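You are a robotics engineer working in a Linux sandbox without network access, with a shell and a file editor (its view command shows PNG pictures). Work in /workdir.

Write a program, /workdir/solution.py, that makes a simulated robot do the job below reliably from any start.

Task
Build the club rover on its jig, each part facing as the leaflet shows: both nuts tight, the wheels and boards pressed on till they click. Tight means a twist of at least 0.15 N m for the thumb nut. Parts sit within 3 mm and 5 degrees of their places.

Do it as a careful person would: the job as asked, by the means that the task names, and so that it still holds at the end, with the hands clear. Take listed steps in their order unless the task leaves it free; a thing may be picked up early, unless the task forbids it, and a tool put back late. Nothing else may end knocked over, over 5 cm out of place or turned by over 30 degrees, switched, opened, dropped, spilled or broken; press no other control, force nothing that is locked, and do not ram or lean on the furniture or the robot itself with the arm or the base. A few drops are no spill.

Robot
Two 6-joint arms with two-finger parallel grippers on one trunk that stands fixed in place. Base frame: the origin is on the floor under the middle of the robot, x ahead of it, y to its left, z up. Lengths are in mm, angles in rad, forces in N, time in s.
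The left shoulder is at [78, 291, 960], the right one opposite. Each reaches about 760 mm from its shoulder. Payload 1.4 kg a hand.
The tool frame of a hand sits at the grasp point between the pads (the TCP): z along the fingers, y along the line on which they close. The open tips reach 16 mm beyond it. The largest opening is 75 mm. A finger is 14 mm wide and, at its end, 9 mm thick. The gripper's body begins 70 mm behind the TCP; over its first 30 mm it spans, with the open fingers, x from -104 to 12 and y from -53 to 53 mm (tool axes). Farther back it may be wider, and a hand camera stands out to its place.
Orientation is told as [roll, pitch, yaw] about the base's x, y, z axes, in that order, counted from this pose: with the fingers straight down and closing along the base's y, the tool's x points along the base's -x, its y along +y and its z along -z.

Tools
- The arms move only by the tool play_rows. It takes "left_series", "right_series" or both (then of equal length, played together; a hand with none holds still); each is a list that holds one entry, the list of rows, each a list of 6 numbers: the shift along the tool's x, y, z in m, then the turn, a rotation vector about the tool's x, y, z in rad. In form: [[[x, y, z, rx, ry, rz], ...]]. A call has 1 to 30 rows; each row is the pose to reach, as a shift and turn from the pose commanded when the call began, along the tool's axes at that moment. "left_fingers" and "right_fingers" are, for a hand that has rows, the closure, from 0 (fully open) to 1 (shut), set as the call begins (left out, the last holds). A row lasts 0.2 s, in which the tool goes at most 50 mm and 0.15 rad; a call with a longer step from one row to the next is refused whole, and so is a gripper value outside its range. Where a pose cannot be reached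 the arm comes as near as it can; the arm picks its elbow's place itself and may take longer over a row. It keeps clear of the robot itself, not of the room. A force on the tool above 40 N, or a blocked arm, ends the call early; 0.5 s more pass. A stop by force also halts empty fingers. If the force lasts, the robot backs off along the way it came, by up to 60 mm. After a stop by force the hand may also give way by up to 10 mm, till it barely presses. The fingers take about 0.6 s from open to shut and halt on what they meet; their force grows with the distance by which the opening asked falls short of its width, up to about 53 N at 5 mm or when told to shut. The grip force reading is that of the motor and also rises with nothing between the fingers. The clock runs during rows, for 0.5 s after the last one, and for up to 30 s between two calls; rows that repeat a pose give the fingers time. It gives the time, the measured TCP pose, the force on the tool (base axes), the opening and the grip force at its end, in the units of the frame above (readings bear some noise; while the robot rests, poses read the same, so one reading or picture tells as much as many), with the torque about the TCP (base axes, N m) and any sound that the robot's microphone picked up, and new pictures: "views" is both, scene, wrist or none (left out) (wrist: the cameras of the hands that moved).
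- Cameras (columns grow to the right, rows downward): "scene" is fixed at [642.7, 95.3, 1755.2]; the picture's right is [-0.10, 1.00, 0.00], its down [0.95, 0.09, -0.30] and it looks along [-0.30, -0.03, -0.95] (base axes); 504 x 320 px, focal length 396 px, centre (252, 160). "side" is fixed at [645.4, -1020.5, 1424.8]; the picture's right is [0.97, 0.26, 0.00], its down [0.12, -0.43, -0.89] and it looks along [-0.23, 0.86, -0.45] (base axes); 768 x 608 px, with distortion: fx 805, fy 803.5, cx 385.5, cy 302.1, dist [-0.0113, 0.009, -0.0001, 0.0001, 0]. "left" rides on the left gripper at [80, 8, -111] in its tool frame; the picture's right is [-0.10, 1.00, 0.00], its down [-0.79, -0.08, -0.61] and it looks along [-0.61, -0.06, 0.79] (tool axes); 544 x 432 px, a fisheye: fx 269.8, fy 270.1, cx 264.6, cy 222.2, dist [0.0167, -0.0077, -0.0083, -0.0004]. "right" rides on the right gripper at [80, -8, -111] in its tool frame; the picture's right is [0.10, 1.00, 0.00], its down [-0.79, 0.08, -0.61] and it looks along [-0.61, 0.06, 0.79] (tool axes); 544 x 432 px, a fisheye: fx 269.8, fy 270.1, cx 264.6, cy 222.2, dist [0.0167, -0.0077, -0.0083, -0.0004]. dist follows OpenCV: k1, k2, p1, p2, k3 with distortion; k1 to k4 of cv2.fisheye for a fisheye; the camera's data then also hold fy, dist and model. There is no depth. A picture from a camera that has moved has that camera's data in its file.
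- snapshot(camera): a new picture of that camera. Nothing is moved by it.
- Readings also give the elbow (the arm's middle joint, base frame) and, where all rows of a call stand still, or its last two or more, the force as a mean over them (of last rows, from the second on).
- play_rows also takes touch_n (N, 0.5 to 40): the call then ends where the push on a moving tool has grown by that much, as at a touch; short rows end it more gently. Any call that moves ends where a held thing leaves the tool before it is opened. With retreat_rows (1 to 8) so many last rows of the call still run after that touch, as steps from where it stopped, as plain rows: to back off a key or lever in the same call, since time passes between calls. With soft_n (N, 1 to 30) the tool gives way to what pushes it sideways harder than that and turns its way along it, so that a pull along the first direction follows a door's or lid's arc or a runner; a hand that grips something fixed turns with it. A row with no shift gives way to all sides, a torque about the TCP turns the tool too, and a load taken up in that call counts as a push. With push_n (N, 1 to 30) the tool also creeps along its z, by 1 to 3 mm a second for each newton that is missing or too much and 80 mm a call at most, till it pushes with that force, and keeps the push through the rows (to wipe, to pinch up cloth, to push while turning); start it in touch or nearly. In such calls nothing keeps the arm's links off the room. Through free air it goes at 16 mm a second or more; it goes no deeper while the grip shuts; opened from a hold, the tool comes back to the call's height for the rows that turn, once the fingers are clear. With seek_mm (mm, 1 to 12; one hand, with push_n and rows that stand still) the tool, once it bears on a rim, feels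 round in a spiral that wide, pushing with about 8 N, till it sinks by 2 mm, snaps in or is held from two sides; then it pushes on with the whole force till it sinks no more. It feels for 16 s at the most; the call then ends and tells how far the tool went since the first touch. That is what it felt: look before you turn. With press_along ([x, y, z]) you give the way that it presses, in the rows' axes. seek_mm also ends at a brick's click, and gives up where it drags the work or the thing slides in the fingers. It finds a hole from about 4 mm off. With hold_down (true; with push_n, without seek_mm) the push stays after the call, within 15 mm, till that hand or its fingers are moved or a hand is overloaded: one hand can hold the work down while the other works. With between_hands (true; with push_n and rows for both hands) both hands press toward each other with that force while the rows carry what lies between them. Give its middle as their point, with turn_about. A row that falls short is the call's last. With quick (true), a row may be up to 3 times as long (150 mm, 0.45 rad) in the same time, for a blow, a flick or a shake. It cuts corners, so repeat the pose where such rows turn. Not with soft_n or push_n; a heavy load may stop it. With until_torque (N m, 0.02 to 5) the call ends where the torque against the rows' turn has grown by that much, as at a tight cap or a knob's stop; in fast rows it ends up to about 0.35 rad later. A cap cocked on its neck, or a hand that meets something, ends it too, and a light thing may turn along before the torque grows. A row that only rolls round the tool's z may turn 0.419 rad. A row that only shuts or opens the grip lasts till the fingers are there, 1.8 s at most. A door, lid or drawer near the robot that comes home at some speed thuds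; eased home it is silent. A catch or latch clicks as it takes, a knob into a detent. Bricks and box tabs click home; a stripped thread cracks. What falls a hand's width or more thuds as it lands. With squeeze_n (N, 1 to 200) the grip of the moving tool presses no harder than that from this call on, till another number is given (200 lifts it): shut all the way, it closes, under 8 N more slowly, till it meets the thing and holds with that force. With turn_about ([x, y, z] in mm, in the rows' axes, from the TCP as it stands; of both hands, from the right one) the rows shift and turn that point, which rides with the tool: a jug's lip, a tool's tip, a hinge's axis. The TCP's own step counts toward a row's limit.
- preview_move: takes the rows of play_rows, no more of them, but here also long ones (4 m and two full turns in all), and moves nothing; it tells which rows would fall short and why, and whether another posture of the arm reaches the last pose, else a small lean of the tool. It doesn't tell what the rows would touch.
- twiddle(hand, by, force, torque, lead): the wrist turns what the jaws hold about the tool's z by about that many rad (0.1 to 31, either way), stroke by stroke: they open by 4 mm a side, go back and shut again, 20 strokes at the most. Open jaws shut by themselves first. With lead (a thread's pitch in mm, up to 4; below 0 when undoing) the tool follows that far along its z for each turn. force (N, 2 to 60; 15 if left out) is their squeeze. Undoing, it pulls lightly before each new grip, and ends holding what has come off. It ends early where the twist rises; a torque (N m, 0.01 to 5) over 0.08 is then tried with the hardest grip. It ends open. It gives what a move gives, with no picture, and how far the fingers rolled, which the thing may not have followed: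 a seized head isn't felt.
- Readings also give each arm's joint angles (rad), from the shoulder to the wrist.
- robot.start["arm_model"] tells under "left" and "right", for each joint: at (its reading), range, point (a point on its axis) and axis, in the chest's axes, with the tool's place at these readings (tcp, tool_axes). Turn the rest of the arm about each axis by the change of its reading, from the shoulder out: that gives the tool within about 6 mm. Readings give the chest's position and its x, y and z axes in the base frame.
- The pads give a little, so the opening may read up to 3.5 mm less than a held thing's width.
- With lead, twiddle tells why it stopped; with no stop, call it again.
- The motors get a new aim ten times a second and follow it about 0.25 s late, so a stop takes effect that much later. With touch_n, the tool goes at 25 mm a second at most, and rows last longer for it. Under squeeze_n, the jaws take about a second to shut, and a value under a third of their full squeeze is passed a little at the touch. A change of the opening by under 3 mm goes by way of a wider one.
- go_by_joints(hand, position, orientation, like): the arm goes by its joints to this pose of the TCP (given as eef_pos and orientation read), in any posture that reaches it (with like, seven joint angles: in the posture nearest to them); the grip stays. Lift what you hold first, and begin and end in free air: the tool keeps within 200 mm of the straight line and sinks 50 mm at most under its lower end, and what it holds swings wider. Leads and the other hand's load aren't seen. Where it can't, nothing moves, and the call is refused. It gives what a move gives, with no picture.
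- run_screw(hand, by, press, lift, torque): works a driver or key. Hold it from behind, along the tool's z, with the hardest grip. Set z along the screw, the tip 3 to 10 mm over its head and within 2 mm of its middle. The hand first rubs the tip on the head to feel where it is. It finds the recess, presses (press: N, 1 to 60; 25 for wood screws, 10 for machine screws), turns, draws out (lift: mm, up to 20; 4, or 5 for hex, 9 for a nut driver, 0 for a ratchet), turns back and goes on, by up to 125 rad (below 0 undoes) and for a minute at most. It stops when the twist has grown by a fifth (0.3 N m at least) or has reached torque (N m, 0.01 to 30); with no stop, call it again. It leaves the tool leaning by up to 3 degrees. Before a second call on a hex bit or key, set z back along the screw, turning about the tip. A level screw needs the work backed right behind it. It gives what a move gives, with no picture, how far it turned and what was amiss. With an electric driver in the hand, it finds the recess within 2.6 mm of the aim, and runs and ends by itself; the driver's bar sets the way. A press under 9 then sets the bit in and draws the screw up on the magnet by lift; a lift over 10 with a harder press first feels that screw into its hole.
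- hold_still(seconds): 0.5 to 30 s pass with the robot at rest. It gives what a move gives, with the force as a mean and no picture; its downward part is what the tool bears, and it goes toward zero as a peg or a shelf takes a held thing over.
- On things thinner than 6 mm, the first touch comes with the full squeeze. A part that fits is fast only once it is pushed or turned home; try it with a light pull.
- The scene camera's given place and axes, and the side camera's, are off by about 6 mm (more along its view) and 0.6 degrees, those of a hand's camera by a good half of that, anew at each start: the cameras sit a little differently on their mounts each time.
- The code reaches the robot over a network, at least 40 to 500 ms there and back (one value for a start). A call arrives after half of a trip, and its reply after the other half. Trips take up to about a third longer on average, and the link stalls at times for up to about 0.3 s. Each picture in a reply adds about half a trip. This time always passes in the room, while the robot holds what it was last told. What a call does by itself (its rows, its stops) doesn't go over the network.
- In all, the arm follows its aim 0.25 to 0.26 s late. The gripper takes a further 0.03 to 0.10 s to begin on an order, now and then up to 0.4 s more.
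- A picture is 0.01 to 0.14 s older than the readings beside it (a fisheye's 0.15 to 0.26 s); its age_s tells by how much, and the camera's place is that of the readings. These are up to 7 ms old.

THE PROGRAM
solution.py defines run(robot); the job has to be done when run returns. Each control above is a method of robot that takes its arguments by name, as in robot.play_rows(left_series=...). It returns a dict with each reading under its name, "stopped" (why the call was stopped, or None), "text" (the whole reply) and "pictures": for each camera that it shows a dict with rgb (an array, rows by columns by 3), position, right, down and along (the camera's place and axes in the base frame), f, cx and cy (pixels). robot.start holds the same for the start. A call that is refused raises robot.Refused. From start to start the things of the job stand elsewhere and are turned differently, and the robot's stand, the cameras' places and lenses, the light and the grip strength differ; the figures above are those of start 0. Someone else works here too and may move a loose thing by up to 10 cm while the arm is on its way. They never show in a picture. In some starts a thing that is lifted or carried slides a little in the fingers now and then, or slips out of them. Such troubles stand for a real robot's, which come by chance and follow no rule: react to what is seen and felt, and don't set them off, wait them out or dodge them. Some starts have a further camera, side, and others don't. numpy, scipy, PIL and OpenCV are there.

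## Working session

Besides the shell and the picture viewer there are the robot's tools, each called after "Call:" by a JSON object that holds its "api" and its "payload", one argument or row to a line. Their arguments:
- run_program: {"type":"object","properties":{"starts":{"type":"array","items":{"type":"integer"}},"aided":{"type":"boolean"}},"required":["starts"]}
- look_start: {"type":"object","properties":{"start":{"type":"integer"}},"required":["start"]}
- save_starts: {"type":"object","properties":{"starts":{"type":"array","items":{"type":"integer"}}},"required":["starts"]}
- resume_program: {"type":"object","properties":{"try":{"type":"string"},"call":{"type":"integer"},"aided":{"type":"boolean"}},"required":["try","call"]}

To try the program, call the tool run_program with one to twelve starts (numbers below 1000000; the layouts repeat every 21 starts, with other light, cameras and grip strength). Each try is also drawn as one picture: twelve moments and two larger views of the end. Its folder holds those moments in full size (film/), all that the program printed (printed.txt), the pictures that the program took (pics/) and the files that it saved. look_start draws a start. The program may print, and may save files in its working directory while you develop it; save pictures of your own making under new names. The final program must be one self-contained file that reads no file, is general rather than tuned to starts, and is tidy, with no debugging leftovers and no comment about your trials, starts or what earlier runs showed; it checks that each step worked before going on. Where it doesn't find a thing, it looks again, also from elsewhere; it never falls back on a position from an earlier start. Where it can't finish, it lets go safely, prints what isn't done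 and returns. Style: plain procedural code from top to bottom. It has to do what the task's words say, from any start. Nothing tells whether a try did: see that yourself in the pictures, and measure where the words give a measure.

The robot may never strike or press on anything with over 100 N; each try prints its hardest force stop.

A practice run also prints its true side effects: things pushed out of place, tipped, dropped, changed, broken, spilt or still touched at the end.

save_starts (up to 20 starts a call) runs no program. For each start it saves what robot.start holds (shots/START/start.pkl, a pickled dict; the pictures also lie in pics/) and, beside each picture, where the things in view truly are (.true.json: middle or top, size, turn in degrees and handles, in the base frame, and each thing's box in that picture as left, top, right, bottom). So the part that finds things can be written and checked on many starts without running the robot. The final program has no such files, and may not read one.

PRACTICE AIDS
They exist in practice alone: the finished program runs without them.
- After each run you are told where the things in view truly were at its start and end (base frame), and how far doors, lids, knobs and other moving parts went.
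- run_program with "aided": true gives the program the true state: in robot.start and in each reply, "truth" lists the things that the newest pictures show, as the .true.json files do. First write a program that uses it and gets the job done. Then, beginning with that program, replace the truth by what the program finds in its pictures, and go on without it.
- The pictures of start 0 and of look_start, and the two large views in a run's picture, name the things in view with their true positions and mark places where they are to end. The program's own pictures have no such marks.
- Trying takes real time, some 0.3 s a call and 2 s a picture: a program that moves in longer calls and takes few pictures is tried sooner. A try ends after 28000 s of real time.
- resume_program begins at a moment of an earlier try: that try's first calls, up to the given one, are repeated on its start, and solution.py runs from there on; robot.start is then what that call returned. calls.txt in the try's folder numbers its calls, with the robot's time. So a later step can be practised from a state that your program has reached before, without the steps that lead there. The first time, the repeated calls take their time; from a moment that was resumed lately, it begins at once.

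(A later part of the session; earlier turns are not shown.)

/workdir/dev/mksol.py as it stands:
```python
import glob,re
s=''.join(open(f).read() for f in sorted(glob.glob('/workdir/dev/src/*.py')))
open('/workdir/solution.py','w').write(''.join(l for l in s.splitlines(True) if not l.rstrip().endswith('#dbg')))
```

Call:
{"api": "run_program", "payload": {
  "starts": [485,498,472,475,476,479]
}}

```text
start 485: the program ran to its end; ended at 1533 s after 614 calls; force stops 0; side effects: none; picture: runs/071_start485/film.png
truly, at the start (base frame, mm): battery holder middle [597.0, 331.0, 760.0], turned 14.0 degrees; gear motor middle [451.0, 136.0, 761.0], turned 84.0 degrees; gear motor middle [450.0, -177.0, 761.0], turned 96.0 degrees; motor clamp middle [446.0, 240.0, 762.0], turned -90.0 degrees; thumb nut middle [367.0, 11.0, 757.0], turned 96.0 degrees; thumb nut middle [525.0, 365.0, 747.0], turned -70.0 degrees; drive wheel middle [590.0, 140.0, 778.0], turned 180.0 degrees; drive wheel middle [590.0, -180.0, 778.0], turned 0.0 degrees; controller board middle [363.0, -268.0, 762.0], turned -73.0 degrees; line sensor middle [425.0, -361.0, 762.0], turned -46.0 degrees; sonar module middle [559.0, -425.0, 747.0], turned -5.0 degrees; rover chassis middle [525.0, -20.0, 787.0], turned -90.0 degrees; green work board middle [516.0, -20.0, 757.0], turned -90.0 degrees; yellow banana plug middle [620.0, 424.0, 746.0], turned -95.0 degrees; yellow banana plug middle [620.0, 464.0, 746.0], turned 91.0 degrees; red banana plug middle [620.0, 400.0, 746.0], turned 117.0 degrees
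truly, at the end (base frame, mm): battery holder middle [572.0, -20.0, 784.0], turned 90.0 degrees; gear motor middle [571.0, 33.0, 785.0], turned 89.0 degrees; gear motor middle [571.0, -73.0, 785.0], turned 90.0 degrees; motor clamp middle [580.0, -19.0, 800.0], turned -90.0 degrees; thumb nut middle [581.0, -47.0, 811.0], turned 80.0 degrees; thumb nut middle [581.0, 7.0, 811.0], turned -176.0 degrees; drive wheel middle [592.0, 50.0, 785.0], turned 176.0 degrees; drive wheel middle [592.0, -90.0, 785.0], turned 3.0 degrees; controller board middle [505.0, -20.0, 789.0], turned -90.0 degrees; line sensor middle [435.0, -20.0, 779.0], turned -90.0 degrees; sonar module middle [462.0, -20.0, 792.0], turned -90.0 degrees
truly, parts that move: brown mailer front wall turns from 90 (shut) to 0 (open) degrees: 0 at the start, 0 to 0 on the way, 0 at the end
the right motor is not where it was; trying again
The rover is built.

start 498: the program ran to its end; ended at 1650 s after 778 calls; force stops 0; side effects: none; picture: runs/071_start498/film.png
truly, at the start (base frame, mm): battery holder middle [320.0, 44.0, 759.0], turned -56.0 degrees; gear motor middle [363.0, 132.0, 761.0], turned 131.0 degrees; gear motor middle [585.0, -89.0, 761.0], turned 138.0 degrees; motor clamp middle [287.0, 202.0, 762.0], turned -45.0 degrees; thumb nut middle [501.0, 325.0, 749.0], turned 6.0 degrees; thumb nut middle [250.0, 319.0, 749.0], turned -90.0 degrees; drive wheel middle [459.0, 233.0, 778.0], turned -135.0 degrees; drive wheel middle [686.0, 7.0, 778.0], turned 45.0 degrees; controller board middle [527.0, -163.0, 756.0], turned 84.0 degrees; line sensor middle [455.0, -54.0, 762.0], turned -67.0 degrees; sonar module middle [601.0, -5.0, 758.0],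 turned -122.0 degrees; rover chassis middle [527.0, 74.0, 787.0], turned -45.0 degrees; green work board middle [520.0, 68.0, 757.0], turned -45.0 degrees; red banana plug middle [325.0, 410.0, 746.0], turned 139.0 degrees; red banana plug middle [297.0, 438.0, 746.0], turned 162.0 degrees; yellow banana plug middle [280.0, 455.0, 746.0], turned -50.0 degrees
truly, at the end (base frame, mm): battery holder middle [560.0, 109.0, 784.0], turned 135.0 degrees; gear motor middle [521.0, 145.0, 785.0], turned 134.0 degrees; gear motor middle [596.0, 70.0, 785.0], turned 136.0 degrees; motor clamp middle [565.0, 114.0, 800.0], turned -45.0 degrees; thumb nut middle [585.0, 95.0, 811.0], turned -53.0 degrees; thumb nut middle [547.0, 133.0, 811.0], turned -97.0 degrees; drive wheel middle [524.0, 172.0, 785.0], turned 48.0 degrees; drive wheel middle [623.0, 73.0, 785.0], turned -138.0 degrees; controller board middle [512.0, 60.0, 789.0], turned -45.0 degrees; line sensor middle [463.0, 11.0, 779.0], turned -44.0 degrees; sonar module middle [483.0, 30.0, 792.0], turned -43.0 degrees; black banana plug middle [206.0, 529.0, 746.0], turned 136.0 degrees; black banana plug middle [235.0, 501.0, 746.0], turned 157.0 degrees; yellow banana plug middle [252.0, 484.0, 746.0], turned 136.0 degrees; yellow banana plug middle [280.0, 455.0, 746.0], turned -50.0 degrees; red banana plug middle [297.0, 438.0, 746.0], turned 162.0 degrees
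truly, parts that move: brown mailer left front ear turns from 90 (shut) to 0 (open) degrees: -0 at the start, -0 to -0 on the way, -0 at the end; brown mailer front wall turns from 90 (shut) to 0 (open) degrees: 0 at the start, 0 to 0 on the way, 0 at the end; brown mailer right front ear turns from 90 (shut) to 0 (open) degrees: -0 at the start, -0 to -0 on the way, -0 at the end
The rover is built.

start 472: the program ran to its end; ended at 1497 s after 621 calls; force stops 0; side effects: none; picture: runs/071_start472/film.png
truly, at the start (base frame, mm): battery holder middle [569.0, 304.0, 760.0], turned 42.0 degrees; gear motor middle [451.0, 136.0, 761.0], turned 83.0 degrees; gear motor middle [450.0, -177.0, 761.0], turned 96.0 degrees; motor clamp middle [446.0, 240.0, 762.0], turned -90.0 degrees; thumb nut middle [388.0, 189.0, 757.0], turned -32.0 degrees; thumb nut middle [549.0, 93.0, 757.0], turned -81.0 degrees; drive wheel middle [590.0, 140.0, 778.0], turned 180.0 degrees; drive wheel middle [590.0, -180.0, 778.0], turned 0.0 degrees; controller board middle [669.0, -209.0, 756.0], turned 155.0 degrees; line sensor middle [374.0, -274.0, 762.0], turned 4.0 degrees; sonar module middle [496.0, -361.0, 758.0], turned -55.0 degrees; rover chassis middle [525.0, -20.0, 787.0], turned -90.0 degrees; green work board middle [516.0, -20.0, 757.0], turned -90.0 degrees; yellow banana plug middle [620.0, 464.0, 746.0], turned 91.0 degrees; black banana plug middle [620.0, 488.0, 746.0], turned 112.0 degrees; yellow banana plug middle [620.0, 424.0, 746.0], turned -95.0 degrees
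truly, at the end (base frame, mm): battery holder middle [572.0, -20.0, 784.0], turned 90.0 degrees; gear motor middle [571.0, 33.0, 785.0], turned 89.0 degrees; gear motor middle [571.0, -73.0, 785.0], turned 90.0 degrees; motor clamp middle [580.0, -19.0, 800.0], turned -89.0 degrees; thumb nut middle [580.0, 7.0, 811.0], turned -27.0 degrees; thumb nut middle [580.0, -47.0, 811.0], turned -101.0 degrees; drive wheel middle [591.0, 50.0, 785.0], turned 173.0 degrees; drive wheel middle [591.0, -90.0, 785.0], turned 4.0 degrees; controller board middle [504.0, -20.0, 789.0], turned -90.0 degrees; line sensor middle [435.0, -20.0, 779.0], turned -89.0 degrees; sonar module middle [462.0, -20.0, 792.0], turned -90.0 degrees
truly, parts that move: brown mailer front wall turns from 90 (shut) to 0 (open) degrees: 0 at the start, 0 to 0 on the way, 0 at the end; brown mailer left front ear turns from 90 (shut) to 0 (open) degrees: -0 at the start, -0 to -0 on the way, -0 at the end
the controller does not go in; trying again
The rover is built.

start 475: the program ran to its end; ended at 1519 s after 563 calls; force stops 0; side effects: none; picture: runs/071_start475/film.png
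truly, at the start (base frame, mm): battery holder middle [355.0, 348.0, 758.0], turned 108.0 degrees; gear motor middle [451.0, 236.0, 761.0], turned 85.0 degrees; gear motor middle [450.0, -77.0, 761.0], turned 94.0 degrees; motor clamp middle [446.0, 340.0, 762.0], turned -90.0 degrees; thumb nut middle [493.0, 466.0, 747.0], turned 164.0 degrees; thumb nut middle [383.0, 173.0, 757.0], turned 158.0 degrees; drive wheel middle [590.0, 240.0, 778.0], turned 180.0 degrees; drive wheel middle [590.0, -80.0, 778.0], turned 0.0 degrees; controller board middle [655.0, -26.0, 762.0], turned 10.0 degrees; line sensor middle [521.0, -266.0, 762.0], turned 27.0 degrees; sonar module middle [659.0, 65.0, 758.0], turned 117.0 degrees; rover chassis middle [525.0, 80.0, 787.0], turned -90.0 degrees; green work board middle [516.0, 80.0, 757.0], turned -90.0 degrees; knurled nut middle [619.0, -345.0, 757.0], turned 180.0 degrees; red banana plug middle [620.0, 460.0, 746.0], turned 94.0 degrees
truly, at the end (base frame, mm): battery holder middle [573.0, 80.0, 784.0], turned -90.0 degrees; gear motor middle [571.0, 133.0, 785.0], turned 90.0 degrees; gear motor middle [571.0, 27.0, 785.0], turned 91.0 degrees; motor clamp middle [581.0, 80.0, 800.0], turned -88.0 degrees; thumb nut middle [581.0, 107.0, 811.0], turned 95.0 degrees; thumb nut middle [581.0, 53.0, 811.0], turned -162.0 degrees; drive wheel middle [591.0, 150.0, 785.0], turned 177.0 degrees; drive wheel middle [592.0, 10.0, 785.0], turned 1.0 degrees; controller board middle [505.0, 80.0, 789.0], turned -90.0 degrees; line sensor middle [435.0, 80.0, 779.0], turned -91.0 degrees; sonar module middle [462.0, 80.0, 792.0], turned -90.0 degrees
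truly, parts that move: brown mailer front wall turns from 90 (shut) to 0 (open) degrees: 0 at the start, 0 to 0 on the way, 0 at the end; brown mailer right front ear turns from 90 (shut) to 0 (open) degrees: -0 at the start, -0 to -0 on the way, -0 at the end; brown mailer left front ear turns from 90 (shut) to 0 (open) degrees: -0 at the start, -0 to -0 on the way, -0 at the end
The rover is built.

start 476: the program ran to its end; ended at 1318 s after 553 calls; force stops 0; side effects: none; picture: runs/071_start476/film.png
truly, at the start (base frame, mm): battery holder middle [381.0, 86.0, 760.0], turned -88.0 degrees; gear motor middle [451.0, 186.0, 761.0], turned 86.0 degrees; gear motor middle [450.0, -127.0, 761.0], turned 94.0 degrees; motor clamp middle [446.0, 290.0, 762.0], turned -90.0 degrees; thumb nut middle [542.0, 368.0, 757.0], turned -65.0 degrees; thumb nut middle [349.0, 35.0, 749.0], turned -113.0 degrees; drive wheel middle [590.0, 190.0, 778.0], turned 180.0 degrees; drive wheel middle [590.0, -130.0, 778.0], turned 0.0 degrees; controller board middle [666.0, -180.0, 756.0], turned -9.0 degrees; line sensor middle [380.0, -266.0, 762.0], turned 75.0 degrees; sonar module middle [421.0, -369.0, 754.0], turned -27.0 degrees; rover chassis middle [525.0, 30.0, 787.0], turned -90.0 degrees; green work board middle [516.0, 30.0, 757.0], turned -90.0 degrees
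truly, at the end (base frame, mm): battery holder middle [573.0, 30.0, 784.0], turned -90.0 degrees; gear motor middle [571.0, 83.0, 785.0], turned 90.0 degrees; gear motor middle [571.0, -23.0, 785.0], turned 91.0 degrees; motor clamp middle [581.0, 30.0, 800.0], turned -88.0 degrees; thumb nut middle [581.0, 57.0, 811.0], turned -144.0 degrees; thumb nut middle [581.0, 3.0, 811.0], turned -176.0 degrees; drive wheel middle [591.0, 100.0, 785.0], turned 176.0 degrees; drive wheel middle [592.0, -40.0, 785.0], turned 14.0 degrees; controller board middle [505.0, 30.0, 789.0], turned -90.0 degrees; line sensor middle [436.0, 30.0, 779.0], turned -90.0 degrees; sonar module middle [463.0, 29.0, 792.0], turned -88.0 degrees
the right arm was stopped: stopped in row 9 (right hand): the held thing left the tool; the commanded pose is now the measured one; trying again
The rover is built.

start 479: the program ran to its end; ended at 2124 s after 923 calls; force stops 0; side effects: none; picture: runs/071_start479/film.png
truly, at the start (base frame, mm): battery holder middle [728.0, 178.0, 761.0], turned 95.0 degrees; gear motor middle [486.0, 132.0, 761.0], turned 36.0 degrees; gear motor middle [264.0, -90.0, 761.0], turned 53.0 degrees; motor clamp middle [556.0, 208.0, 762.0], turned -135.0 degrees; thumb nut middle [481.0, 49.0, 757.0], turned 172.0 degrees; thumb nut middle [698.0, 13.0, 747.0], turned -151.0 degrees; drive wheel middle [587.0, 36.0, 778.0], turned 135.0 degrees; drive wheel middle [360.0, -191.0, 778.0], turned -45.0 degrees; controller board middle [485.0, -164.0, 762.0], turned 7.0 degrees; line sensor middle [347.0, -322.0, 762.0], turned -4.0 degrees; sonar module middle [292.0, -12.0, 758.0], turned 6.0 degrees; rover chassis middle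 [428.0, -32.0, 787.0], turned -135.0 degrees; green work board middle [421.0, -25.0, 757.0], turned -135.0 degrees; knurled nut middle [194.0, -399.0, 757.0], turned 135.0 degrees; rover leaflet middle [630.0, -234.0, 873.0], turned -135.0 degrees
truly, at the end (base frame, mm): battery holder middle [463.0, -66.0, 784.0], turned 45.0 degrees; gear motor middle [499.0, -27.0, 785.0], turned 44.0 degrees; gear motor middle [424.0, -103.0, 785.0], turned 46.0 degrees; motor clamp middle [469.0, -71.0, 800.0], turned -135.0 degrees; thumb nut middle [449.0, -90.0, 811.0], turned 137.0 degrees; thumb nut middle [487.0, -52.0, 811.0], turned -42.0 degrees; drive wheel middle [526.0, -30.0, 785.0], turned 131.0 degrees; drive wheel middle [426.0, -129.0, 785.0], turned 134.0 degrees; controller board middle [414.0, -18.0, 789.0], turned -135.0 degrees; line sensor middle [365.0, 32.0, 779.0], turned -136.0 degrees; sonar module middle [384.0, 12.0, 792.0], turned -136.0 degrees; class computer middle [213.0, -552.0, 777.0], turned -45.0 degrees; repair board middle [280.0, -570.0, 745.0], turned -45.0 degrees; knurled nut middle [194.0, -399.0, 757.0], turned 135.0 degrees; air duct middle [406.0, -618.0, 757.0], turned -45.0 degrees; fan middle [319.0, -694.0, 757.0], turned -33.0 degrees
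the controller does not go in; trying again
the sonar has slipped out; trying again
The rover is built.
```

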